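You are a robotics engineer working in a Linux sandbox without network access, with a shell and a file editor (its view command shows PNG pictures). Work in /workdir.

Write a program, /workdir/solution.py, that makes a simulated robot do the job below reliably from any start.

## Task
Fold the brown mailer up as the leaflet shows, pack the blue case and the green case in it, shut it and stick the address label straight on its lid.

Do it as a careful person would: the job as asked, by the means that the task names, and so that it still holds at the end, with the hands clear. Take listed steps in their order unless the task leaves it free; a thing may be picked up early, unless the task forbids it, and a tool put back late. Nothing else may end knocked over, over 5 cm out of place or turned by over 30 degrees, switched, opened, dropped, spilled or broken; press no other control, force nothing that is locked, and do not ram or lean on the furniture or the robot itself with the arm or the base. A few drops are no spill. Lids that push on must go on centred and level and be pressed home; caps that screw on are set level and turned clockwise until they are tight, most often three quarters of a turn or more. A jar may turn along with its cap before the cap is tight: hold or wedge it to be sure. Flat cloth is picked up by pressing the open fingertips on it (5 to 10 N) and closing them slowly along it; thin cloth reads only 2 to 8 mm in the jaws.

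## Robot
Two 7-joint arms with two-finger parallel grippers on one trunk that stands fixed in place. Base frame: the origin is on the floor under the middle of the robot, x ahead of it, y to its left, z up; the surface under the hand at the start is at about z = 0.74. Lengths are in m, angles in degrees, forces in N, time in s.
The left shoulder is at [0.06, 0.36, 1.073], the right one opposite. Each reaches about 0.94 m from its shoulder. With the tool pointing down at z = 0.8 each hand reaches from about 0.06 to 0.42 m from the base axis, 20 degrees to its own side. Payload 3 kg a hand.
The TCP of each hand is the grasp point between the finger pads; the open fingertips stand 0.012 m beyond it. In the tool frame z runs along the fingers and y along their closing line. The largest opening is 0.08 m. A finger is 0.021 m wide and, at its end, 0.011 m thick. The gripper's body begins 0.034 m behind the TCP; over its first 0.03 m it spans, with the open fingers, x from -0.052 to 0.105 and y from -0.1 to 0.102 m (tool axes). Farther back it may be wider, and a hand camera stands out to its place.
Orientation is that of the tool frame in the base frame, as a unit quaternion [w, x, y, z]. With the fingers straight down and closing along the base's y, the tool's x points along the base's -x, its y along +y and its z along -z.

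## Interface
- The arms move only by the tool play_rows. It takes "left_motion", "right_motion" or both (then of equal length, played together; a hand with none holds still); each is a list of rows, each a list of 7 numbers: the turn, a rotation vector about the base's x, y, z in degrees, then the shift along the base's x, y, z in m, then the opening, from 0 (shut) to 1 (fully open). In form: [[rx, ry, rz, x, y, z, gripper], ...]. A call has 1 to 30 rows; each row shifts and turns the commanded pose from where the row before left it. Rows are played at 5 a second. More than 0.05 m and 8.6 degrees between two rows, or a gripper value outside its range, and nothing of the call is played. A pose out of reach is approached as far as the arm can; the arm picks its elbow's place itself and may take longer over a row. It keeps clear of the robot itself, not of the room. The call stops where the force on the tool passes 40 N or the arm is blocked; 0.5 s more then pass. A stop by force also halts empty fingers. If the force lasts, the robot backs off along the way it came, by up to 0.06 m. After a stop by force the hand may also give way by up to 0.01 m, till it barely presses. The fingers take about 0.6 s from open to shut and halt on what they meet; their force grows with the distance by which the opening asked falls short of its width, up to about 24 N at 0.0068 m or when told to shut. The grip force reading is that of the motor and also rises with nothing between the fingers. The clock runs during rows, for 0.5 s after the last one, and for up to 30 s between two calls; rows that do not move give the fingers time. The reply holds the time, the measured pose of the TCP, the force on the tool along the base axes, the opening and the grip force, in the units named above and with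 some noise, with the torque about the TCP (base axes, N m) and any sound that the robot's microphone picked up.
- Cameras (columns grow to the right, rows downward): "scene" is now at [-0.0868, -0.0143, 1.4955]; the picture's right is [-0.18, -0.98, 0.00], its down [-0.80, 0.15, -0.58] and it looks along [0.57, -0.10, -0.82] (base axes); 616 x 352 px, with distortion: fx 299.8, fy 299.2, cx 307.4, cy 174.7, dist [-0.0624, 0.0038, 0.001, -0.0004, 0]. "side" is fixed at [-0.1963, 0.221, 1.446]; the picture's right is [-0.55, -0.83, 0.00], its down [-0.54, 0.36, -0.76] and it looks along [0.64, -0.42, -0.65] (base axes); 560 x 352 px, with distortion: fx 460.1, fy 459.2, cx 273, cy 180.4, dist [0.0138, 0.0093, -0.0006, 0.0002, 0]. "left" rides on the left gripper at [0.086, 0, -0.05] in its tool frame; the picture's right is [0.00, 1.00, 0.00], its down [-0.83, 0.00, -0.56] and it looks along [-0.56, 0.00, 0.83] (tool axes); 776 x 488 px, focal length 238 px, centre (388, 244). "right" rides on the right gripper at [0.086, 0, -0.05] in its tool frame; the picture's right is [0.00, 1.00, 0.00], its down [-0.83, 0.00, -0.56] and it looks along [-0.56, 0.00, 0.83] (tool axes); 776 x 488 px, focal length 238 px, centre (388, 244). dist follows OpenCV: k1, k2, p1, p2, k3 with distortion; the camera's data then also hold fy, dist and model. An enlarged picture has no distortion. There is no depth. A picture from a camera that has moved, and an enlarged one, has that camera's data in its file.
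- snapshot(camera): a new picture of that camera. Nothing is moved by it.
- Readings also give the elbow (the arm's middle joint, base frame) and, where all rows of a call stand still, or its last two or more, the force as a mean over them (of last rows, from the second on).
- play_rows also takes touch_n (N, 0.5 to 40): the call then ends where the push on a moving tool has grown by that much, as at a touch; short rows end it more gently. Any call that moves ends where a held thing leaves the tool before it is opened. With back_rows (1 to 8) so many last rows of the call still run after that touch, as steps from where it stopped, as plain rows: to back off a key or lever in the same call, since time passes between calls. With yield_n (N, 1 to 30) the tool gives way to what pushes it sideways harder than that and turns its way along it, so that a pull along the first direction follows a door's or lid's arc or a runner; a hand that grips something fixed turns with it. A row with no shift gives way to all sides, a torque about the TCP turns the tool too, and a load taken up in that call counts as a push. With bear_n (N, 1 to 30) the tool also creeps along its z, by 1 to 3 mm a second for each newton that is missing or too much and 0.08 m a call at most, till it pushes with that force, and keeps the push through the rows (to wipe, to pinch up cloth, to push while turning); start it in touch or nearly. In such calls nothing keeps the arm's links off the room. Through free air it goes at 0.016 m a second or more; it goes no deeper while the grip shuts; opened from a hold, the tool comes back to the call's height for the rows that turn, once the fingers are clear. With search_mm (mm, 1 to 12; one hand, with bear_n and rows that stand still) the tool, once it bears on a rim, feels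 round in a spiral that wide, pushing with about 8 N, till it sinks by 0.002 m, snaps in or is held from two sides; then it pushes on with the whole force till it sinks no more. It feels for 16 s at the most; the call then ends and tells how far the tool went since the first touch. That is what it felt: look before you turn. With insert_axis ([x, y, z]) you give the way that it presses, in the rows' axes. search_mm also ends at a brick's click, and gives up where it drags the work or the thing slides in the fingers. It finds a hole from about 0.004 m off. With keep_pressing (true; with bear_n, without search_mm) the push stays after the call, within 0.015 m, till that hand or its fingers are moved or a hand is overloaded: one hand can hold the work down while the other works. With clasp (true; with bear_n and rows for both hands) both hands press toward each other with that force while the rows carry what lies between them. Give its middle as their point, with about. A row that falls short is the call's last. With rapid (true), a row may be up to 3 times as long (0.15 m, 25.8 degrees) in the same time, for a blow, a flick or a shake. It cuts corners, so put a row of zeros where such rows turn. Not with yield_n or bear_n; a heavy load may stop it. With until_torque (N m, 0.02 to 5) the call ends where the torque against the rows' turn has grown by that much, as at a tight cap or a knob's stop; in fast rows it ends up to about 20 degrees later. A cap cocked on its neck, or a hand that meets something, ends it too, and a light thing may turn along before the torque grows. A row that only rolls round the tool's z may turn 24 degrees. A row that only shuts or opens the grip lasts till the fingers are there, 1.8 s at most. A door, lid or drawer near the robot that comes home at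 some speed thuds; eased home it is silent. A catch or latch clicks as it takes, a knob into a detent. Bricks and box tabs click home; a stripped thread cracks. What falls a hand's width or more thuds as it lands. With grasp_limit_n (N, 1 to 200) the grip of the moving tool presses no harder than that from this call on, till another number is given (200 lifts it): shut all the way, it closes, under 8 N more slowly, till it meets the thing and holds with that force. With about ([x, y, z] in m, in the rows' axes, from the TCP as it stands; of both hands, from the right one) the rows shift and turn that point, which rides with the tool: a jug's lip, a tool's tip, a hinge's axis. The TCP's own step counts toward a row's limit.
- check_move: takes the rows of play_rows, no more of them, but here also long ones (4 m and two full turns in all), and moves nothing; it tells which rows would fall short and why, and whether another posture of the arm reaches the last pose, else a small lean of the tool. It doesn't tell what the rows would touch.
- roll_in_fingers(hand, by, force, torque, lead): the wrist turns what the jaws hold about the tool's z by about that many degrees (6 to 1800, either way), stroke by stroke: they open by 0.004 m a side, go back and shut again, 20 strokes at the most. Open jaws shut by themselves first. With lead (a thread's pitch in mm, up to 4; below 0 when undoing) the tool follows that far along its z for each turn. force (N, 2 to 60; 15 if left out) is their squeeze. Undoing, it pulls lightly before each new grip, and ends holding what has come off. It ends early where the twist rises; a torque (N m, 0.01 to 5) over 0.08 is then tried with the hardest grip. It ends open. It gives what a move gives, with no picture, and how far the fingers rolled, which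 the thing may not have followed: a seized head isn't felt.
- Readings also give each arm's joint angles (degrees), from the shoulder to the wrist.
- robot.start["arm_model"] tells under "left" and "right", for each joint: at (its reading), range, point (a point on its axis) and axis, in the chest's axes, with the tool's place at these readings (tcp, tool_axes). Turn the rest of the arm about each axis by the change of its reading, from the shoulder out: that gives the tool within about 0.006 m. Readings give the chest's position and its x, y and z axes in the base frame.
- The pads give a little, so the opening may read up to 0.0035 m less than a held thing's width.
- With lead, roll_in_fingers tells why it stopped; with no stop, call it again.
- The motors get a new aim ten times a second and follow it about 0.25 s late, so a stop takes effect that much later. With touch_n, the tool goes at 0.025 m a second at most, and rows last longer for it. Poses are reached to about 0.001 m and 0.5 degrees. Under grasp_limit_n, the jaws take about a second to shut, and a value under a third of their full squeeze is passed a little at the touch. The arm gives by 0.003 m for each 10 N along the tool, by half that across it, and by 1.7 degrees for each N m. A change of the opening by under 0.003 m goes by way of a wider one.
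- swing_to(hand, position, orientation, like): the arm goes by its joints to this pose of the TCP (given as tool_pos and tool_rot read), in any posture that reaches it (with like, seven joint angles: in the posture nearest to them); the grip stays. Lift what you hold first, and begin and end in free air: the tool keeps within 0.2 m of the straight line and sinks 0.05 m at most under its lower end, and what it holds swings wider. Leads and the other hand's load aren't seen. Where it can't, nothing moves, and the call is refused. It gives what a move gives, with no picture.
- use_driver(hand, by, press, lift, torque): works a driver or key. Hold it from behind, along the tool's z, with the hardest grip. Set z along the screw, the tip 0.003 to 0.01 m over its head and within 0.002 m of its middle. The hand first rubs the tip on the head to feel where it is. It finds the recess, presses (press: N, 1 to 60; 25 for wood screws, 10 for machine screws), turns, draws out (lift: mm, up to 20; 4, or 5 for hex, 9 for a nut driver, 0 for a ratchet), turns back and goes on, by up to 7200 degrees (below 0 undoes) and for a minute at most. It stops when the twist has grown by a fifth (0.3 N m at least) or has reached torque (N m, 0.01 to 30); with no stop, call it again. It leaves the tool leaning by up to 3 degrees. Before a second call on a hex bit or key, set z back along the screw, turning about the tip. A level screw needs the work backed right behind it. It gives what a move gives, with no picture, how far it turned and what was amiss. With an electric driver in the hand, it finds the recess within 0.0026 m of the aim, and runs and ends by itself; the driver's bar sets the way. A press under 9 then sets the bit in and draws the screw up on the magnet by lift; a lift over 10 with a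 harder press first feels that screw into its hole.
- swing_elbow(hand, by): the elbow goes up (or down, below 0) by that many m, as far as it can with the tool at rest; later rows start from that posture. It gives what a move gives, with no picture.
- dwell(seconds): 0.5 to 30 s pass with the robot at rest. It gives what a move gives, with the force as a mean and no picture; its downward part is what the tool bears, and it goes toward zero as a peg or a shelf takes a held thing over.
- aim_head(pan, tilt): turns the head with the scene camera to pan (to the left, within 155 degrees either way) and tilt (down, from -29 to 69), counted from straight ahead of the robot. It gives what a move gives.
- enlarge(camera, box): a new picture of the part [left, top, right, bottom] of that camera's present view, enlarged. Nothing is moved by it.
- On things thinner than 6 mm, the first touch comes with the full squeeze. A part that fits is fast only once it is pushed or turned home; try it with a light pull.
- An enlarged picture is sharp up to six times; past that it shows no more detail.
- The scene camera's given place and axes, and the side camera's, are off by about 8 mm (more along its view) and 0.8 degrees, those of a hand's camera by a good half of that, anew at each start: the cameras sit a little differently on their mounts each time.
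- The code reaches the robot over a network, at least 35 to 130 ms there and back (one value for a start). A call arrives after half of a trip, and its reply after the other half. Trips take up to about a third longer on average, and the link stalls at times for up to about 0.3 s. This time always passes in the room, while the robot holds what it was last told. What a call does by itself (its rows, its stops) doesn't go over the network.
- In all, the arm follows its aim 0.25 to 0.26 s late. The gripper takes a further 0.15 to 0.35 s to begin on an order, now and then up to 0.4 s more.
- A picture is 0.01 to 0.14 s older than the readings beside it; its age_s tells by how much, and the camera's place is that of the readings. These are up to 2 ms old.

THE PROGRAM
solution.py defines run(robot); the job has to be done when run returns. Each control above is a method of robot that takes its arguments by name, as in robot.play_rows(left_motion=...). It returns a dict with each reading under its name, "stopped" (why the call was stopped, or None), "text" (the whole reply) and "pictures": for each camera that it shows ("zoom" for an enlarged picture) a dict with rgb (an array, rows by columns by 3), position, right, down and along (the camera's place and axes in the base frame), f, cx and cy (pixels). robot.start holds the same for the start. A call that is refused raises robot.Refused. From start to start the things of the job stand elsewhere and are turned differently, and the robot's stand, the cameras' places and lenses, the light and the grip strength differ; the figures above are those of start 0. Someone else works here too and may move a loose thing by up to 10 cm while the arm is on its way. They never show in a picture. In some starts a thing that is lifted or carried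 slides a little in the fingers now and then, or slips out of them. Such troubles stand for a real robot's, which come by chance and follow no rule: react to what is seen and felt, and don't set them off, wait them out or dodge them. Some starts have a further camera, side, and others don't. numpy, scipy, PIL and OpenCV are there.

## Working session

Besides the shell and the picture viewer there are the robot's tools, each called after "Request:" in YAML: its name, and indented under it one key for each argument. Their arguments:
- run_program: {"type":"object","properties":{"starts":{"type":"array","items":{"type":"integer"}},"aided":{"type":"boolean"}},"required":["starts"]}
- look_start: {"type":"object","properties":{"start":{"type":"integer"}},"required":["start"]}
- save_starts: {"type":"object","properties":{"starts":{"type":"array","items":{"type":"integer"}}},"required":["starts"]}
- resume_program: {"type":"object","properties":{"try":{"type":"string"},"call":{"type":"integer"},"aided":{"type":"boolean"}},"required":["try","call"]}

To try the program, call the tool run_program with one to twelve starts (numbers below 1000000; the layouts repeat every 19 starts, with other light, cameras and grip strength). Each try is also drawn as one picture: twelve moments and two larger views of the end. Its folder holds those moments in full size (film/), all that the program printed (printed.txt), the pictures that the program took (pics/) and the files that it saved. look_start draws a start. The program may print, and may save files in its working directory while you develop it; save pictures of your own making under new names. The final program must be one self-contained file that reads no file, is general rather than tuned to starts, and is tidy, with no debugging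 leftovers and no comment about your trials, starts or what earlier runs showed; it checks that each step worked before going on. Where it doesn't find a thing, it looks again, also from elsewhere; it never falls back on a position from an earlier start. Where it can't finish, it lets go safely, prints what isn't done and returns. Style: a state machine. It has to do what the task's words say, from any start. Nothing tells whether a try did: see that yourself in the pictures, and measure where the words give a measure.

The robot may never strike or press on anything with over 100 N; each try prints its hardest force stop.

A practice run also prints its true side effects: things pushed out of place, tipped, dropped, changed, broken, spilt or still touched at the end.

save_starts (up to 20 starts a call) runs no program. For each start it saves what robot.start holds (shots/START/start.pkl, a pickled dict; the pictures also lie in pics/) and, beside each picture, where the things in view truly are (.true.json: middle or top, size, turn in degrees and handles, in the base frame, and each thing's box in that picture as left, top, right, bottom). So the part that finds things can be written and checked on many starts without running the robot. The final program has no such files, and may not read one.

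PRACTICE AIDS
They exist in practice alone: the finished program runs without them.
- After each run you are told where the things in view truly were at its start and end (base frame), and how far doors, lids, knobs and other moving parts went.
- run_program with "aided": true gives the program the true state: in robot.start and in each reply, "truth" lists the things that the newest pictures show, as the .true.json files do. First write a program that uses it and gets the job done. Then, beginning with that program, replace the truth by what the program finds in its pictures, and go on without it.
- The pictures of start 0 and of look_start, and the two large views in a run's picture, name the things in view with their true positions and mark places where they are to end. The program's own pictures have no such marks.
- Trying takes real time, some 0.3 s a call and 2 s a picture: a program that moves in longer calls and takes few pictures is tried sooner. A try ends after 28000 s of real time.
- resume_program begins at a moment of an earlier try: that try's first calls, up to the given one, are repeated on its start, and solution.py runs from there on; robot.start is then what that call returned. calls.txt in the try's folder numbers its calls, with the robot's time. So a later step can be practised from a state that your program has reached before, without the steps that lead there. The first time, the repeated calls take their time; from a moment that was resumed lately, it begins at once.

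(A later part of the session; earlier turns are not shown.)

```bash
cd /workdir/dev; cat core.py kin.py
```

```text
import re
from dataclasses import dataclass

import cv2
import numpy as np
from scipy.optimize import least_squares
from scipy.spatial.transform import Rotation

MM = 1e-3
UP = np.array([0.0, 0.0, 1.0])
HANDS = ("left", "right")
FULL_OPENING = 80.0
TIP = 12.0      # mm from the TCP to the fingertips
GIVE = 0.3      # mm by which the arm gives for each newton along the tool
FINGER = 11.0   # mm, thickness of a fingertip


class Trouble(Exception):
    """A step did not go as it should."""


# ---------------------------------------------------------------- geometry

def vec(*values):
    return np.array(values, float)


def unit(v):
    return np.asarray(v, float) / np.linalg.norm(v)


def cos(degrees):
    return np.cos(np.radians(degrees))


def sin(degrees):
    return np.sin(np.radians(degrees))


def wrap(degrees, period=360):
    return (degrees + period / 2) % period - period / 2


def turn(axis, degrees):
    return Rotation.from_rotvec(unit(axis) * degrees, degrees=True).as_matrix()


def turn_between(start, end):
    return Rotation.from_matrix(end @ start.T).as_rotvec(degrees=True)


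@dataclass
class Pose:
    """A hand: its TCP (m), its axes and its opening (mm)."""
    p: np.ndarray
    R: np.ndarray
    width: float

    def shifted(self, by):
        return Pose(self.p + by, self.R, self.width)

    def raised(self, mm):
        return self.shifted(UP * mm * MM)

    def backed(self, mm):
        return self.shifted(-self.R[:, 2] * mm * MM)

    def opened(self, width):
        return Pose(self.p, self.R, width)

    def turned(self, axis, degrees, about):
        R = turn(axis, degrees)
        return Pose(about + R @ (self.p - about), R @ self.R, self.width)


@dataclass
class Site:
    """Axes on the table, in mm. With side = -1, x is mirrored, so one path serves both ends of the mailer."""
    origin: np.ndarray
    yaw: float
    side: int = 1

    def facing(self, side):
        return Site(self.origin, self.yaw, side)

    def vector(self, v):
        return turn(UP, self.yaw) @ (np.asarray(v, float) * [self.side, 1, 1])

    def point(self, at):
        return self.origin + self.vector(at) * MM

    def components(self, v):
        return (turn(UP, self.yaw).T @ v) * [self.side, 1, 1]

    def local(self, p):
        return self.components(p - self.origin) / MM

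    def grip(self, at, along, camera, width, toward=None, by=0.0):
        """The pose with the fingers along `along` and the fingertips' middle at `at`.

        With `toward`, it is the point `by` mm to that side on the closing line that lies at `at`.
        """
        z = unit(self.vector(along))
        y = unit(np.cross(z, self.vector(camera)))
        p = self.point(at) - z * TIP * MM
        if toward is not None:
            p = p - y * np.sign(y @ self.vector(toward)) * by * MM
        return Pose(p, np.column_stack([np.cross(y, z), y, z]), width)


DOWN, FRONT, BACK, INWARD, OUTWARD = vec(0, 0, -1), vec(0, -1, 0), vec(0, 1, 0), vec(-1, 0, 0), vec(1, 0, 0)


def leaning(toward, degrees):
    """The fingers' direction for a hand that leans over to that side."""
    return DOWN * cos(degrees) - unit(toward) * sin(degrees)


def hand_at(side):
    return "right" if side > 0 else "left"


# ---------------------------------------------------------------- motion

class Hands:
    """Plays paths of poses and keeps track of what each hand was last told."""

    def __init__(self, robot):
        self.robot = robot
        self.reply = robot.start if "left_tool_pos" in robot.start else robot.dwell(seconds=0.5)
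        self.aim = {hand: self.measured(hand) for hand in HANDS}
        self.arms = {hand: Arm(hand, robot.start["arm_model"][hand], self.reply) for hand in HANDS}
        self.heard = ""
        self.patience = 4

    def measured(self, hand):
        w, x, y, z = self.reply[hand + "_tool_rot"]
        return Pose(np.array(self.reply[hand + "_tool_pos"]), Rotation.from_quat([x, y, z, w]).as_matrix(),
                    self.width(hand))

    def width(self, hand):
        return float(np.clip(self.reply[hand + "_gripper_width"] / MM, 0, FULL_OPENING))

    def force(self, hand):
        return np.array(self.reply[hand + "_force"])

    def torque(self, hand):
        return np.array(self.reply[hand + "_ft_torque"])

    def joints(self, hand):
        return np.radians(self.reply[hand + "_joint angles"])

    def take_over(self, hand):
        self.aim[hand] = self.measured(hand).opened(self.aim[hand].width)

    def rows(self, hand, path, step, swing):
        """Cuts a path into rows of at most `step` mm and `swing` degrees."""
        rows, last = [], self.aim[hand]
        for pose in path:
            spin, shift = turn_between(last.R, pose.R), pose.p - last.p
            count = max(1, int(np.ceil(max(np.linalg.norm(shift) / MM / step, np.linalg.norm(spin) / swing) - 1e-6)))
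            rows += [[*spin / count, *shift / count, np.clip(pose.width / FULL_OPENING, 0, 1)]] * count
            last = pose
        return [[float(value) for value in row] for row in rows]

    def play(self, hand, path, step=45, swing=8, rest=0, **options):
        """Plays a path. Returns why it was stopped, or None. Card that shifts in the fingers does not end it."""
        rows = self.rows(hand, path, step, swing)
        rows += [[0.0] * 6 + rows[-1][6:]] * rest
        poses = [self.aim[hand]]
        for row in rows:
            last = poses[-1]
            poses.append(Pose(last.p + row[3:6], Rotation.from_rotvec(row[:3], degrees=True).as_matrix() @ last.R, row[6] * FULL_OPENING))
        for first in range(0, len(rows), 30):
            self.reply = self.robot.play_rows(**{hand + "_motion": rows[first:first + 30]}, **options)
            self.heard += self.reply["text"]
            stopped, end = self.reply["stopped"], min(first + 30, len(rows))
            self.aim[hand] = Pose(self.aim[hand].p + poses[end].p - poses[first].p, poses[end].R, poses[end].width)
            if stopped or "out of reach" in self.reply["text"]:
                for each in HANDS:
                    self.take_over(each)
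                row = re.search(r"in row (\d+)", stopped or "")
                if row and "left the tool" in stopped and self.patience > 0:
                    self.patience -= 1; print('LEFT TOOL row',first+int(row[1]),'of',len(rows),'w',self.width(hand))
                    return self.play(hand, poses[first + int(row[1]):], **options)
                return stopped or "out of reach"
            if "bear_n" in options:
                aim = self.aim[hand]
                axis = vec(*options.get("insert_axis", aim.R[:, 2]))
                crept = (self.measured(hand).p - aim.p - GIVE * MM * self.force(hand)) @ axis
                self.aim[hand] = aim.shifted(axis * crept)
        self.patience = 4
        return None

    def move(self, hand, *path, **options):
        """Plays a path that has to run to its end."""
        stopped = self.play(hand, path, **options)
        if stopped:
            raise Trouble(f"the {hand} hand was stopped: {stopped}")

    def bear(self, hand, newtons, rest=3, **options):
        self.move(hand, self.aim[hand], rest=rest, bear_n=newtons, **options)

    def swing(self, hand, pose):
        """Goes to a pose by the joints, into a posture with the elbow up."""
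        arm, other = self.arms[hand], HANDS[hand == "left"]
        aside = vec(0, 0.08 if hand == "left" else -0.08, 0)
        for steps in range(4):
            goal = pose.shifted(aside * steps)
            cost, angles = arm.posture(goal)
            if np.isinf(cost):
                raise Trouble(f"the {hand} hand cannot reach its place")
            if min(arm.gap(q, self.arms[other], self.joints(other)) for q in np.linspace(self.joints(hand), angles, 12)) > 45 - 10 * steps:
                break
            if steps == 3:
                raise Trouble(f"the {other} arm is in the way")
            print('ASIDE',hand); self.move(hand, self.aim[hand].shifted(aside))
        x, y, z, w = Rotation.from_matrix(goal.R).as_quat()
        self.reply = self.robot.swing_to(hand=hand, position=goal.p.tolist(), orientation=[w, x, y, z],
                                         like=np.degrees(angles).tolist())
        self.aim[hand] = goal.opened(self.aim[hand].width)
        if self.reply["stopped"]:
            self.take_over(hand)
            raise Trouble(f"the {hand} hand was stopped: {self.reply['stopped']}")
        if steps:
            self.move(hand, pose)


class Arm:
    """Kinematics of one arm, used to choose postures with the elbow up and the joints off their limits."""

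    EASY = np.radians([0, 0, 25, 110, 0, 70, -45])

    def __init__(self, hand, model, reply):
        self.bulge = 1 if hand == "right" else -1
        chest, axes = np.array(reply["chest position"]), np.array(reply["chest axes"]).T
        self.at = np.radians(model["at"])
        self.low, self.high = np.radians(model["range"]).T
        self.points = chest + np.array(model["point"]) @ axes.T
        self.axes = np.array([unit(axes @ axis) for axis in model["axis"]])
        self.tcp = chest + axes @ model["tcp"]
        self.tool = Rotation.from_matrix(axes @ np.array(model["tool_axes"]).T).as_matrix()

    def chain(self, q):
        """The joints' points and axes, the TCP and the tool's axes at these angles."""
        R, shift, points, axes = np.eye(3), np.zeros(3), [], []
        for point, axis, step in zip(self.points, self.axes, Rotation.from_rotvec(self.axes * (q - self.at)[:, None]).as_matrix()):
            points.append(R @ point + shift)
            axes.append(R @ axis)
            shift = shift + R @ (point - step @ point)
            R = R @ step
        return np.array(points), np.array(axes), R @ self.tcp + shift, R @ self.tool

    def solve(self, pose, seed):
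        """Returns (cost, joint angles) of a comfortable posture near `seed`; the cost is infinite out of reach."""
        weights = np.diag([0.15, 0.1, 0.6, 0, 0.25, 0.1, 0.15])
        margin = np.radians(25)

        def residuals(q):
            points, _, tcp, R = self.chain(q)
            crowded = np.maximum(0, margin - np.minimum(q - self.low, self.high - q))
            return np.r_[(tcp - pose.p) * 300, np.radians(turn_between(pose.R, R)) * 60, weights @ (q - self.EASY), 3 * crowded]

        def slopes(q):
            points, axes, tcp, _ = self.chain(q)
            crowded = 1.0 * (self.high - q < margin) - 1.0 * (q - self.low < margin)
            return np.vstack([np.cross(axes, tcp - points).T * 300, axes.T * 60, weights, 3 * np.diag(crowded)])

        fit = least_squares(residuals, np.clip(seed, self.low + 0.02, self.high - 0.02), slopes,
                            bounds=(self.low + 0.01, self.high - 0.01), max_nfev=60, ftol=1e-4)
        return (fit.cost if np.linalg.norm(fit.fun[:6]) < 0.5 else np.inf), fit.x

    def balls(self, q):
        """Spheres (centres, radii) that cover the arm from its elbow to its hand."""
        points, axes, tcp, R = self.chain(q)
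        wrist = points[5] - axes[5] * ((points[5] - points[4]) @ axes[5])
        forearm = axes[4] * np.sign(axes[4] @ (wrist - points[3]))
        bulge = axes[5] * self.bulge
        links = [(points[3] - 0.06 * axes[3], points[3] + 0.06 * axes[3], 0.06), (wrist - 0.33 * forearm, wrist - 0.2 * forearm, 0.06),
                 (wrist - 0.2 * forearm + 0.07 * bulge, wrist + 0.085 * bulge, 0.045), (wrist + 0.06 * bulge, wrist, 0.052),
                 (wrist, tcp + R @ (0, 0, -0.21), 0.052), (tcp + R @ (0, 0, -0.25), tcp + R @ (0, 0, -0.13), 0.045),
                 (tcp + R @ (0, -0.078, -0.07), tcp + R @ (0, 0.078, -0.07), 0.035), (tcp + R @ (-0.038, 0, -0.065), tcp + R @ (0.095, 0, -0.067), 0.02)]
        return np.vstack([np.linspace(a, b, 7) for a, b, _ in links]), np.repeat([radius for _, _, radius in links], 7)

    def gap(self, q, other, other_q):
        """The least distance to the other arm, in mm."""
        (centres, radii), (others, other_radii) = self.balls(q), other.balls(other_q)
        return (np.linalg.norm(centres[:, None] - others, axis=2) - radii[:, None] - other_radii).min() / MM

    def posture(self, pose):
        seeds = (np.radians([20, 20, 0, 110, 0, 55, roll]) for roll in (-140, -45, 60))
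        return min((self.solve(pose, seed) for seed in seeds), key=lambda found: found[0])
```

```bash
cd /workdir/dev; cat fold.py dbg.py e24.py
```

```text
# ---------------------------------------------------------------- the blank (mm; x along the base, y toward the lid)

CARD = 3.0
HINGE_Z = CARD / 2
WALL_Y = 45.6        # front and back creases
WALL = 58.0          # height of the walls
RIM_Z = WALL + CARD
EAR_X = 80.0
SIDE_X = 83.2        # creases of the outer side walls
FLAP_X = 204.5       # ends of the side flaps
INNER_X = 76.5       # the inner walls, once rolled in
LID = 87.6
WING_X = 72.0
TUCK_Y = WALL_Y + WALL + LID
TUCK = 50.8
MIDDLE = (0, 30, 0)  # the flat blank needs least room when it turns about this point
BITE = 22.0          # how far the fingers reach past a flap's edge
CRUISE = 250.0       # height of the fingertips on the way


@dataclass
class Flap:
    """A flap of the flat blank: a point of its crease, where it points and its length."""
    name: str
    crease: np.ndarray
    outward: np.ndarray
    length: float
    span: float = 70.0  # between the fingers that crease it

    def at(self, out, up):
        return self.crease + self.outward * out + UP * up

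    def rim(self, angle, radius=None):
        """A point of the flap's outer face, as (out, up), with the flap bent up by that angle."""
        radius = radius or self.length
        return radius * cos(angle) + HINGE_Z * sin(angle), HINGE_Z + radius * sin(angle) - HINGE_Z * cos(angle)


FRONT_WALL = Flap("front wall", vec(26, -WALL_Y, 0), FRONT, WALL)
TUCK_FLAP = Flap("tuck flap", vec(10, TUCK_Y, 0), BACK, TUCK, 64)
SIDE_FLAP = Flap("side flap", vec(FLAP_X - 60, 0, 0), OUTWARD, 60)


class Folder:
    """The folding moves. A site's side tells at which end of the mailer, and with which hand, a move is made."""

    def __init__(self, hands):
        self.hands = hands

    def travel(self, site, pose, height=CRUISE):
        """Up, over and down to a pose."""
        hands, hand = self.hands, hand_at(site.side)
        start, level = hands.aim[hand], site.origin[2] + (height + TIP) * MM
        if start.p[2] < level - MM or start.width != pose.width:
            hands.move(hand, start.shifted(UP * max(0.0, level - start.p[2])), start.shifted(UP * max(0.0, level - start.p[2])).opened(pose.width))
        hands.swing(hand, pose.shifted(UP * max(0.0, level - pose.p[2]))); note('travel', hand)
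        hands.move(hand, pose)

    def land(self, hand, pose):
        """Comes down to just over a pose and feels for the surface."""
        self.hands.move(hand, pose.raised(3), step=4, rest=2)
        self.hands.bear(hand, 4, rest=5, insert_axis=DOWN.tolist())

    def press(self, hand, pose, newtons):
        self.land(hand, pose)
        self.hands.bear(hand, newtons / 2, rest=2, insert_axis=DOWN.tolist())
        self.hands.bear(hand, newtons, rest=4, insert_axis=DOWN.tolist(), keep_pressing=True); note('hold', hand)

    def hold_flap(self, site):
        """Pins the blank down with two fingertips on a side flap."""
        pose = site.grip((138, 0, CARD + 4.4), leaning(OUTWARD, 30), OUTWARD, 64)
        self.travel(site, pose.raised(18), 110)
        self.press(hand_at(site.side), pose, 24)

    def hold_wall(self, site):
        """Pins the box down with two fingertips on a finished side wall."""
        pose = site.grip((78, 0, RIM_Z + 8.2), leaning(OUTWARD, 70), UP, 54)
        self.travel(site, pose.raised(15).backed(40), 130)
        self.hands.move(hand_at(site.side), pose.raised(15))
        self.press(hand_at(site.side), pose, 18)

    def let_go(self, site):
        hand = hand_at(site.side)
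        pose = self.hands.aim[hand].raised(20)
        self.hands.move(hand, pose, pose.backed(50))

    def load_centre(self, hand, toward):
        """How far (mm) to that side of the TCP the fingertips' push acts."""
        force, tips = self.hands.force(hand), self.hands.measured(hand).R[:, 2] * TIP * MM
        moment = self.hands.torque(hand) - np.cross(tips, force)
        return moment @ np.cross(toward, UP) / max(force[2], 1.0) / MM

    def land_beside(self, hand, pose, push):
        """Feels for the table, skims over it by `push`, so that a pad meets the card's edge, and comes down again."""
        hands = self.hands
        self.land(hand, pose)
        skim = hands.aim[hand].raised(GIVE * hands.force(hand)[2] + 0.5)
        hands.move(hand, skim, skim, skim.shifted(push), step=2.5)
        hands.bear(hand, 4, insert_axis=DOWN.tolist())

    def rock_flap(self, site, flap, camera):
        """Creases a flap: one fingertip pins the card, the other pad squeezes the flap's edge, and the hand rocks over."""
        hands, hand = self.hands, hand_at(site.side)
        lean = np.degrees(CARD / (flap.span + FINGER)) + 0.3
        pose = site.grip(flap.at(flap.length + 5, 0.5), leaning(flap.outward, lean), camera, flap.span, flap.outward, flap.span / 2)
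        outward = site.vector(flap.outward)
        axis = np.cross(outward, UP)
        self.travel(site, pose.raised(18), 70)
        self.land_beside(hand, pose, -outward * 9 * MM); c=[]
        hands.bear(hand, 12, rest=1)
        for _ in range(4):
            centre = self.load_centre(hand, outward) / (flap.span / 2 + FINGER / 2); c.append(centre*100)
            if -0.6 < centre < 0.3:
                break
            pose = hands.aim[hand]
            hands.move(hand, pose.turned(axis, 0.5 * np.sign(centre), pose.p), rest=2, bear_n=12)
        hands.move(hand, hands.aim[hand].opened(0), bear_n=15, grasp_limit_n=SQ)
        width = hands.width(hand); note('sq%s'%(np.round(c)),hand)
        pose, pivot = hands.aim[hand], hands.measured(hand).p - (outward * (width / 2 + 8) + UP * TIP) * MM
        path = [pose.turned(axis, angle, pivot).shifted(-outward * DRIFT * sin(angle) * MM) for angle in np.cumsum([0.3, 0.4, 0.5, 0.8, 1, 1, 1, 1.5, 1.5] + [2] * 12)]
        stopped = hands.play(hand, path, bear_n=NN, insert_axis=DOWN.tolist()); note('rocked', hand); stopped and print(stopped[:70])
        slipped = stopped or hands.width(hand) < width - 16
        pose = hands.aim[hand].opened(hands.width(hand) + 4).raised(GIVE * NN + 2)
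        hands.move(hand, pose.opened(0), rest=1)
        away = outward * MM
        hands.move(hand, pose, pose.raised(8).shifted(6 * away), pose.raised(14).shifted(26 * away), pose.raised(40).shifted(32 * away), step=7, grasp_limit_n=200); note('set', None, hand)
        if slipped:
            raise Trouble(f"the {flap.name} slipped off the finger")

    def take_flap(self, site, flap, camera):
        """Slides a finger under a creased flap, pinches it and stands it upright."""
        hands, hand = self.hands, hand_at(site.side)
        along, bite = leaning(flap.outward, 25), 14

        def jaws(angle, width):
            return site.grip(flap.at(*flap.rim(angle)) + along * bite, along, camera, width, flap.outward, width / 2)

        start = jaws(20, 46)
        outside = start.shifted(site.vector(flap.outward) * 10 * MM)
        self.travel(site, outside.raised(15), 70)
        hands.move(hand, outside, start, step=5)
        hands.move(hand, *[jaws(*stage) for stage in ((20, 38), (20, 30), (21, 23), (22, 17), (25, 13), (31, 10), (39, 7), (48, 4), (57, 2), (65, 0))], step=4, rest=2); note('taken', hand)
        upright = site.grip(flap.at(0, HINGE_Z + flap.length - bite + 2), DOWN, camera, 0)
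        hands.move(hand, upright, step=4, swing=4, rest=1); note('upright', hand, 'now')
        if not 0.5 < hands.width(hand) < 8:
            raise Trouble(f"the {flap.name} is not between the fingers")

    def carry(self, site, goal):
        """Turns and shifts the blank that the hand holds by a flap."""
        hand = hand_at(site.side)
        pose, by = self.hands.aim[hand], wrap(goal.yaw - site.yaw)
        self.hands.move(hand, *[pose.turned(UP, by * part, site.origin).shifted((goal.origin - site.origin) * part) for part in np.linspace(0.1, 1, 10)], step=15, swing=6, rest=1)

    def drop_flap(self, site, flap):
        hands, hand = self.hands, hand_at(site.side)
        pose, outward = hands.aim[hand], site.vector(flap.outward)
        hands.move(hand, *[pose.opened(width).shifted(outward * (width / 2 - 2) * MM) for width in (8, 16, 24, 32, 40, 50)], rest=1)
        hands.move(hand, hands.aim[hand].raised(30), step=15); note('loose', hand, 'now')

    def pinch_upright(self, site, flap, camera):
        """Stands a creased flap up with one pad, against the other hand's hold, and pinches it."""
        hands, hand = self.hands, hand_at(site.side)
        length = flap.length

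        def pad(out, up, width=60):
            return site.grip(flap.at(out, up + 1.5), leaning(OUTWARD, 10), camera, width, flap.outward, width / 2)

        self.travel(site, pad(length + 6, 20), 90)
        hands.move(hand, pad(length + 6, 4), pad(length - 2, 4), step=5); note('pad', hand)
        hands.move(hand, *[pad(length * cos(a) - 1, length * sin(a) - low) for a, low in ((26, 14), (34, 14), (42, 14), (50, 15), (60, 18))], step=5); note('60', hand)
        hands.move(hand, *[pad(out, length - BITE, width) for out, width in ((17, 52), (13, 44), (9, 36), (6, 28), (4, 20), (3, 12), (1, 2))], step=6)
        hands.move(hand, hands.aim[hand].opened(0), rest=1); note('pinch', hand, 'now')
        if not 0.5 < hands.width(hand) < 5:
            raise Trouble(f"the {flap.name} is not between the fingers")

    def fold_back_wall(self, site):
        """Pinches the tuck and draws lid and wall far over the base, so that the wall springs back upright."""
        hands, hand = self.hands, hand_at(site.side)

        def drawn(angle, radius=WALL + LID + 1):
            lean = np.interp(angle, [70, 155], [0, LEAN])
            reach = TUCK - BITE - HINGE_Z
            return site.grip((TUCK_FLAP.crease[0], WALL_Y + radius * cos(angle) - reach * sin(lean), HINGE_Z + radius * sin(angle) + reach * cos(lean)),
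                             turn(OUTWARD, lean) @ leaning(OUTWARD, 10), OUTWARD, 0)

        self.pinch_upright(site, TUCK_FLAP, OUTWARD)
        hands.move(hand, *[drawn(a) for a in range(10, 91, 10)], step=20); note('90', hand)
        hands.move(hand, *[drawn(a) for a in (100, 110, 120, 130, 140, 150, 158)], step=20, rest=2); note('over', hand)
        hands.move(hand, *[drawn(a, WALL + LID) for a in (140, 120, 100, 84)], step=30)
        hands.move(hand, hands.aim[hand].opened(40), rest=1)
        hands.move(hand, hands.aim[hand].raised(45))

    def fold_front_wall(self, site):
        """Pushes the half-raised front wall far over the base, so that it springs back upright."""
        hands, hand = self.hands, hand_at(site.side)
        flap = FRONT_WALL

        def pad(out, up):
            return site.grip(flap.at(out, up), leaning(OUTWARD, 10), OUTWARD, 0, BACK, FINGER)

        def tip(angle, radius):
            return pad(*flap.rim(angle, radius))

        self.travel(site, tip(40, 50).shifted(site.vector(FRONT) * 15 * MM), 90)
        hands.move(hand, *[tip(a, r) for a, r in ((45, 44), (60, 44), (75, 45), (90, 46))], step=8); note('90', hand)
        hands.move(hand, *[tip(a, r) for a, r in ((105, 46), (120, 46), (135, 44), (143, 42), (149, 41))], step=8, rest=2); note('over', hand)
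        hands.bear(hand, 15, insert_axis=DOWN.tolist()); note('15N', hand); hands.bear(hand, 26, rest=5, insert_axis=DOWN.tolist()); note('26N', hand, 'now')
        hands.move(hand, *[tip(a, 46) for a in (125, 100, 80)], pad(16, 66), step=20)

    def fold_ear(self, site, end):
        """Sweeps an ear round with one finger, then squeezes it against its wall. `end` is 1 at the back, -1 at the front."""
        hands, hand = self.hands, hand_at(site.side)
        along, wall = leaning(OUTWARD, 67), WALL_Y + 6

        def finger(x, y):
            return site.grip((EAR_X + x, end * (wall + y), 36), along, UP, 46, (0, -end, 0), (46 + FINGER) / 2)

        def jaws(x, y, width):
            return site.grip((EAR_X + x, end * (wall + y), 36), along, UP, width)

        start = finger(33, 32)
        if np.linalg.norm(turn_between(hands.aim[hand].R, start.R)) > 5:
            self.travel(site, start.backed(45), 130)
        hands.move(hand, start.backed(45), start)
        hands.move(hand, *[finger(x, y) for x, y in EAR], step=7); note('swept', hand)
        hands.move(hand, *[jaws(-15, y, width) for y, width in ((2, 38), (0, 28), (-2, 18), (-3, 9))], rest=4); note('squeezed', hand)
        hands.move(hand, *[jaws(x, y, width) for x, y, width in ((-15, -6, 26), (-13, -10, 42), (-6, -12, 52), (10, -12, 52))], step=6)
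        hands.move(hand, hands.aim[hand].backed(65))

    def raise_side(self, site):
        """Lifts a flat side flap by its edge with one pad and curls it over, so that it stays half raised."""
        hands, hand = self.hands, hand_at(site.side)
        inward = site.vector(INWARD)

        def pad(x, z, lean=4.6):
            return site.grip((x, -20, z), leaning(OUTWARD, lean), FRONT, 42, OUTWARD, 21)

        self.travel(site, pad(FLAP_X + 8, 18), 110)
        self.land(hand, pad(FLAP_X + 8, 1))
        push = dict(bear_n=PUSH, insert_axis=inward.tolist())
        skim = hands.aim[hand].raised(GIVE * hands.force(hand)[2] + 0.3)
        hands.move(hand, skim, rest=1)
        hands.bear(hand, 3, rest=7, insert_axis=inward.tolist())
        hands.bear(hand, 4, insert_axis=DOWN.tolist())
        hands.move(hand, hands.aim[hand], rest=4, **push); note('met', hand)
        start, offset = hands.aim[hand], hands.aim[hand].p - pad(FLAP_X, 1).p
        hands.move(hand, *[start.raised(60 * sin(a)).shifted(inward * 60 * (1 - cos(a)) * MM) for a in (0.5, 1.2, 2.2, 3.5, 5, 7, 9, 11, 13, 16)], **push); note('lifted', hand, 'now')
        if (hands.aim[hand].p - start.p) @ inward > 9 * MM:
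            raise Trouble("the side flap slipped off the finger")
        hands.move(hand, *[pad(FLAP_X - 60 + 60 * cos(a), 60 * sin(a)).shifted(offset) for a in (22, 30, 38, 46)], step=5); note('46', hand, 'now')
        hands.move(hand, *[pad(x, z, lean) for x, z, lean in ((176, 46, 10), (164, 48, 14), (150, 56, 15), (132, 70, 15), (110, 82, 15), (88, 88, 15), (66, 85, 15), (50, 76, 15))], step=8); note('curled', hand, 'now')
        hands.move(hand, pad(90, 92, 15), pad(130, 95, 15), pad(165, 95, 15), pad(172, 122, 20), step=20); note('raised', hand, 'now')

    def roll_side(self, site):
        """Rolls a half-raised side flap over the ears with one finger and squeezes its two walls together."""
        hands, hand = self.hands, hand_at(site.side)

        def finger(x, z, width, lean):
            return site.grip((x, -6, z), leaning(OUTWARD, lean), FRONT, width, INWARD, width / 2 + FINGER)

        def behind(outer, bend, width, lean):
            """The inner finger behind the inner wall, 16 mm from its edge."""
            inner = outer + bend
            edge = vec(SIDE_X, HINGE_Z) + HINGE_Z * vec(sin(inner), -cos(inner))
            edge += sum(length * vec(cos(a), sin(a)) for length, a in ((WALL, outer), (6.7, outer + bend / 2), (59.5, inner)))
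            return finger(*edge - 16 * vec(cos(inner), sin(inner)), width, lean)

        def jaws(x, z, width):
            return site.grip((x, -6, z), DOWN, FRONT, width)

        hands.move(hand, finger(182, 128, 0, 20), finger(182, 78, 0, 20), step=25)
        hands.move(hand, *[behind(*stage) for stage in ((32, 56, 0, 22), (40, 64, 20, 25), (52, 72, 50, 25), (65, 78, 74, 26))], step=12); note('up', hand, 'now')
        hands.move(hand, *[behind(*stage) for stage in ((75, 82, 76, 27), (82, 86, 74, 28), (85, 89, 64, 28), (87, 92, 55, 27), (88, 95, 50, 25))], step=7); note('flat', hand, 'now')
        hands.move(hand, *[finger(x, z, w, lean) for x, z, w, lean in ((33, 50, 46, 19), (33, 40, 44, 12), (32, 30, 44, 5), (32, 23, 44, 0))], step=5); note('down', hand, 'now')
        hands.move(hand, *[jaws(x, 23, width) for x, width in ((68, 38), (72, 31), (75, 24), (78, 17), (79, 13))], rest=2); note('near', hand, 'now')
        hands.bear(hand, 8, rest=5); note('seated', hand, 'now')
        hands.move(hand, hands.aim[hand].opened(0), rest=1); note('shut', hand, 'now')
        hands.move(hand, hands.aim[hand].opened(30), jaws(76, 23, 36), rest=1); note('opened', hand, 'now')
        hands.move(hand, jaws(66, 30, 60), jaws(62, 55, 70), jaws(62, 80, 70), step=10)
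EAR=((33,12),(32,2),(29,-6),(23,-14),(15,-21),(4,-25),(-8,-25),(-15,-23))
DRIFT=7; SQ=7; NN=21; PUSH=6


np.set_printoptions(precision=1,suppress=True,linewidth=220)
class D: pass
def short(n): return {'lid':'lid','tuck flap':'tuck'}.get(n[13:],''.join(w[0] for w in n[13:].split()))
def truth(cam=None):
    R=D.H.robot
    if type(R).__name__=='Mock': T=R.truth()
    else:
        T=D.H.reply.get('truth') or []
        if cam: T=R.snapshot(camera=cam).get('truth') or []
    for t in T: D.T[t['name']+(str(round(t['centre'][1],1)) if t['name']=='case' else '')]=t
    return T
def locate(cam='scene'):
    T={t['name']:t for t in truth(cam)}; t=T.get('brown mailer') or D.T['brown mailer']; c=vec(*t['centre']); yaw=t['yaw']
    for k in('outer wall','inner wall'):
        if 'brown mailer left '+k in T and 'brown mailer right '+k in T and 'pivot' in T['brown mailer left '+k] and not t.get('exact'):
            d=vec(*T['brown mailer right '+k]['pivot'])-T['brown mailer left '+k]['pivot']; yaw=(yaw+np.degrees(np.arctan2(d[1],d[0])))/2
    D.S=Site(vec(c[0],c[1],.74),yaw); return D.S
def note(what,hand=None,look=False):
    H=D.H; S=D.S; s='%-8s t=%.0f'%(what,H.reply['clock'])
    if hand:
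        m=H.measured(hand); s+=' %s p%s e%s F%s T%s w%.1f'%(hand[0],S.local(m.p),S.components(m.p-H.aim[hand].p)*1000,S.components(H.force(hand)),S.components(H.torque(hand))*100,H.width(hand))
        if what=='travel': s+=' q%s elbow%s'%(np.round(H.reply[hand+'_joint angles']).astype(int),np.round(np.array(H.reply.get(hand+'_elbow',0))*100))
    snd=[l for l in H.heard[getattr(D,'n',0):].split('\n') if 'sound' in l or 'click' in l or 'left the' in l]; D.n=len(H.heard)
    if type(H.robot).__name__=='Mock':
        if look: H.robot.log(what)
        return
    print(s,snd or '',end='' if look else '\n')
    if look:
        if look is True and D.pics: zoom()
        T=truth(look if look in HANDS else hand if (D.cam or look=='now') and hand else None)
        if look is True and D.pics: T=T+D.Z
        print(' |',' '.join('%s=%.0f'%kv for kv in {short(t['name']):t['now'] for t in T if 'now' in t and abs(t['now'])>1}.items()),*['@%s %.0f %.0f'%(S.local(vec(*t['centre'])).round(),wrap(t['yaw']-S.yaw),t['tilt']) for t in T if t['name']=='brown mailer'][-1:])
def zoom(P=None,size=.2,cam='scene'):
    if type(D.H.robot).__name__=='Mock': return
    R=D.H.robot; c=D.cams.get(cam) or D.cams.setdefault(cam,R.snapshot(camera=cam)['pictures'][cam])
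    d=(D.S.point((0,20,40)) if P is None else P)-c['position']; z=d@c['along']; u=c['f']*(d@c['right'])/z+c['cx']; v=c['f']*(d@c['down'])/z+c['cy']
    Hh,W=c['rgb'].shape[:2]; w=c['f']*size/z; h=w*Hh/W
    D.Z=R.enlarge(camera=cam,box=[int(max(0,u-w)),int(max(0,v-h)),int(min(W,u+w)),int(min(Hh,v+h))]).get('truth') or []
MODEL={'left': {'at': [20.43, -3.72, 5.09, 125.94, 0.39, 57.77, 25.32], 'range': [[-164.0, 164.0], [-99.0, 99.0], [-164.0, 164.0], [6.0, 174.0], [-164.0, 164.0], [-33.0, 179.0], [-209.0, 119.0]], 'point': [[0.06, 0.36, 0.0], [0.06, 0.36, 0.0], [0.0408, 0.3672, 0.3153], [0.1151, 0.3317, 0.3207], [0.4483, 0.1735, 0.1856], [0.4483, 0.1735, 0.1856], [0.5278, 0.1359, 0.0786]], 'axis': [[0.0, 0.0, -1.0], [0.3491, 0.9371, 0.0], [0.0608, -0.0227, -0.9979], [0.4307, 0.9025, 0.0058], [-0.7647, 0.3615, 0.5334], [0.4274, 0.9041, 0.0], [0.0, 0.0, 1.0]], 'slides': [False, False, False, False, False, False, False], 'tcp': [0.5278, 0.1359, -0.0214], 'tool_axes': [[-1.0, -0.0003, 0.0], [-0.0003, 1.0, 0.0], [0.0, 0.0, -1.0]]}, 'right': {'at': [3.0, -0.87, 0.99, 130.07, 0.02, 50.8, 3.96], 'range': [[-164.0, 164.0], [-99.0, 99.0], [-164.0, 164.0], [6.0, 174.0], [-164.0, 164.0], [-33.0, 179.0], [-209.0, 119.0]], 'point': [[0.06, -0.36, 0.0], [0.06, -0.36, 0.0], [0.0552, -0.3603, 0.316], [0.1375, -0.3545, 0.3172], [0.4864, -0.3302, 0.1385], [0.4864, -0.3302, 0.1385], [0.5742, -0.3241, 0.0315]], 'axis': [[0.0, 0.0, 1.0], [-0.0524, 0.9986, 0.0], [-0.0152, -0.0008, 0.9999], [-0.0696, 0.9976, -0.0003], [0.7731, 0.0538, -0.632], [-0.0694, 0.9976, 0.0], [0.0001, 0.0, -1.0]], 'slides': [False, False, False, False, False, False, False], 'tcp': [0.5742, -0.3241, -0.0685], 'tool_axes': [[-1.0, -0.0003, -0.0001], [-0.0003, 1.0, 0.0], [0.0001, 0.0, -1.0]]}}
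def run(robot):
    robot.start.setdefault('arm_model',MODEL)
    D.T={}; D.cams={}; D.Z=[]; D.pics=True; D.cam=False; D.H=Hands(robot); D.F=Folder(D.H); locate('scene')
    try: main(D.H,D.F,D.S)
    except (Trouble,robot.Refused) as e:
        print('TROUBLE',e,[l[:200] for l in D.H.reply['text'].split('\n') if not l.startswith(('clock','left_','right_','chest','head'))]); note('trouble','left'); note('trouble','right',True)
def here(side=1): truth('right' if side>0 else 'left'); return locate('scene').facing(side)
def tries(H,f,side,*a,n=4):
    for k in range(n):
        try: return f(here(side),*a)
        except Trouble as e:
            print('RETRY',str(e)[:260]); h=hand_at(side)
            if k==n-1: raise
            H.move(h,H.aim[h].opened(max(H.aim[h].width,H.width(h)+6))); H.move(h,H.aim[h].raised(30))
LEAN=10
def crease(H,F,flap,side=1,least=22):
    for k in range(7):
        try: tries(H,F.rock_flap,side,flap,OUTWARD,n=1)
        except Trouble: h=hand_at(side); H.move(h,H.aim[h].raised(25),grasp_limit_n=200)
        truth(hand_at(side)) if 'brown mailer '+flap.name not in D.T else 0
        if D.T.get('brown mailer '+flap.name,{}).get('now',0)>=least: return
def ang(n): return D.T.get('brown mailer '+n,{}).get('now',0)
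def side(H,F,s,kinds):
    n='left' if s<0 else 'right'
    for kind in kinds:
        F.crease_side(here(s),*kind); print(kind,ang(n+' wall top'),ang(n+' inner wall'))
        if ang(n+' wall top')+ang(n+' inner wall')>12: break
    else: raise Trouble('no lift')
    F.roll_side(here(s)); note('SIDE',n,True)
def main(H,F,S):
    crease(H,F,FRONT_WALL)
    tries(H,F.take_flap,1,FRONT_WALL,OUTWARD,n=1); F.carry(D.S,Site(vec(.44,-.11,.74),-90)); F.drop_flap(D.S,FRONT_WALL)
    crease(H,F,TUCK_FLAP,least=16)
    H.move('right',H.aim['right'].raised(80).shifted(vec(-.1,-.1,0)))
    F.hold_flap(here(-1))
    tries(H,F.fold_front_wall,1,n=1); note('FRONT','right')
    tries(H,F.fold_back_wall,1,n=2); note('BACK','right','now')
    F.fold_ear(here(),-1); note('EAR','right','now')
    F.fold_ear(here(),1); note('EAR','right','now')
    F.let_go(S.facing(-1)); F.hold_flap(here(1))
    F.fold_ear(here(-1),-1); note('EAR','left','now')
    F.fold_ear(here(-1),1); note('EAR','left',True)
    side(H,F,-1,[('side',5),('pad',5),('side',8)])
    F.let_go(S.facing(1)); F.hold_wall(here(-1))
    side(H,F,1,[('pad',5),('side',5),('side',8)])
    F.let_go(S.facing(-1)); note('END','right',True)
```

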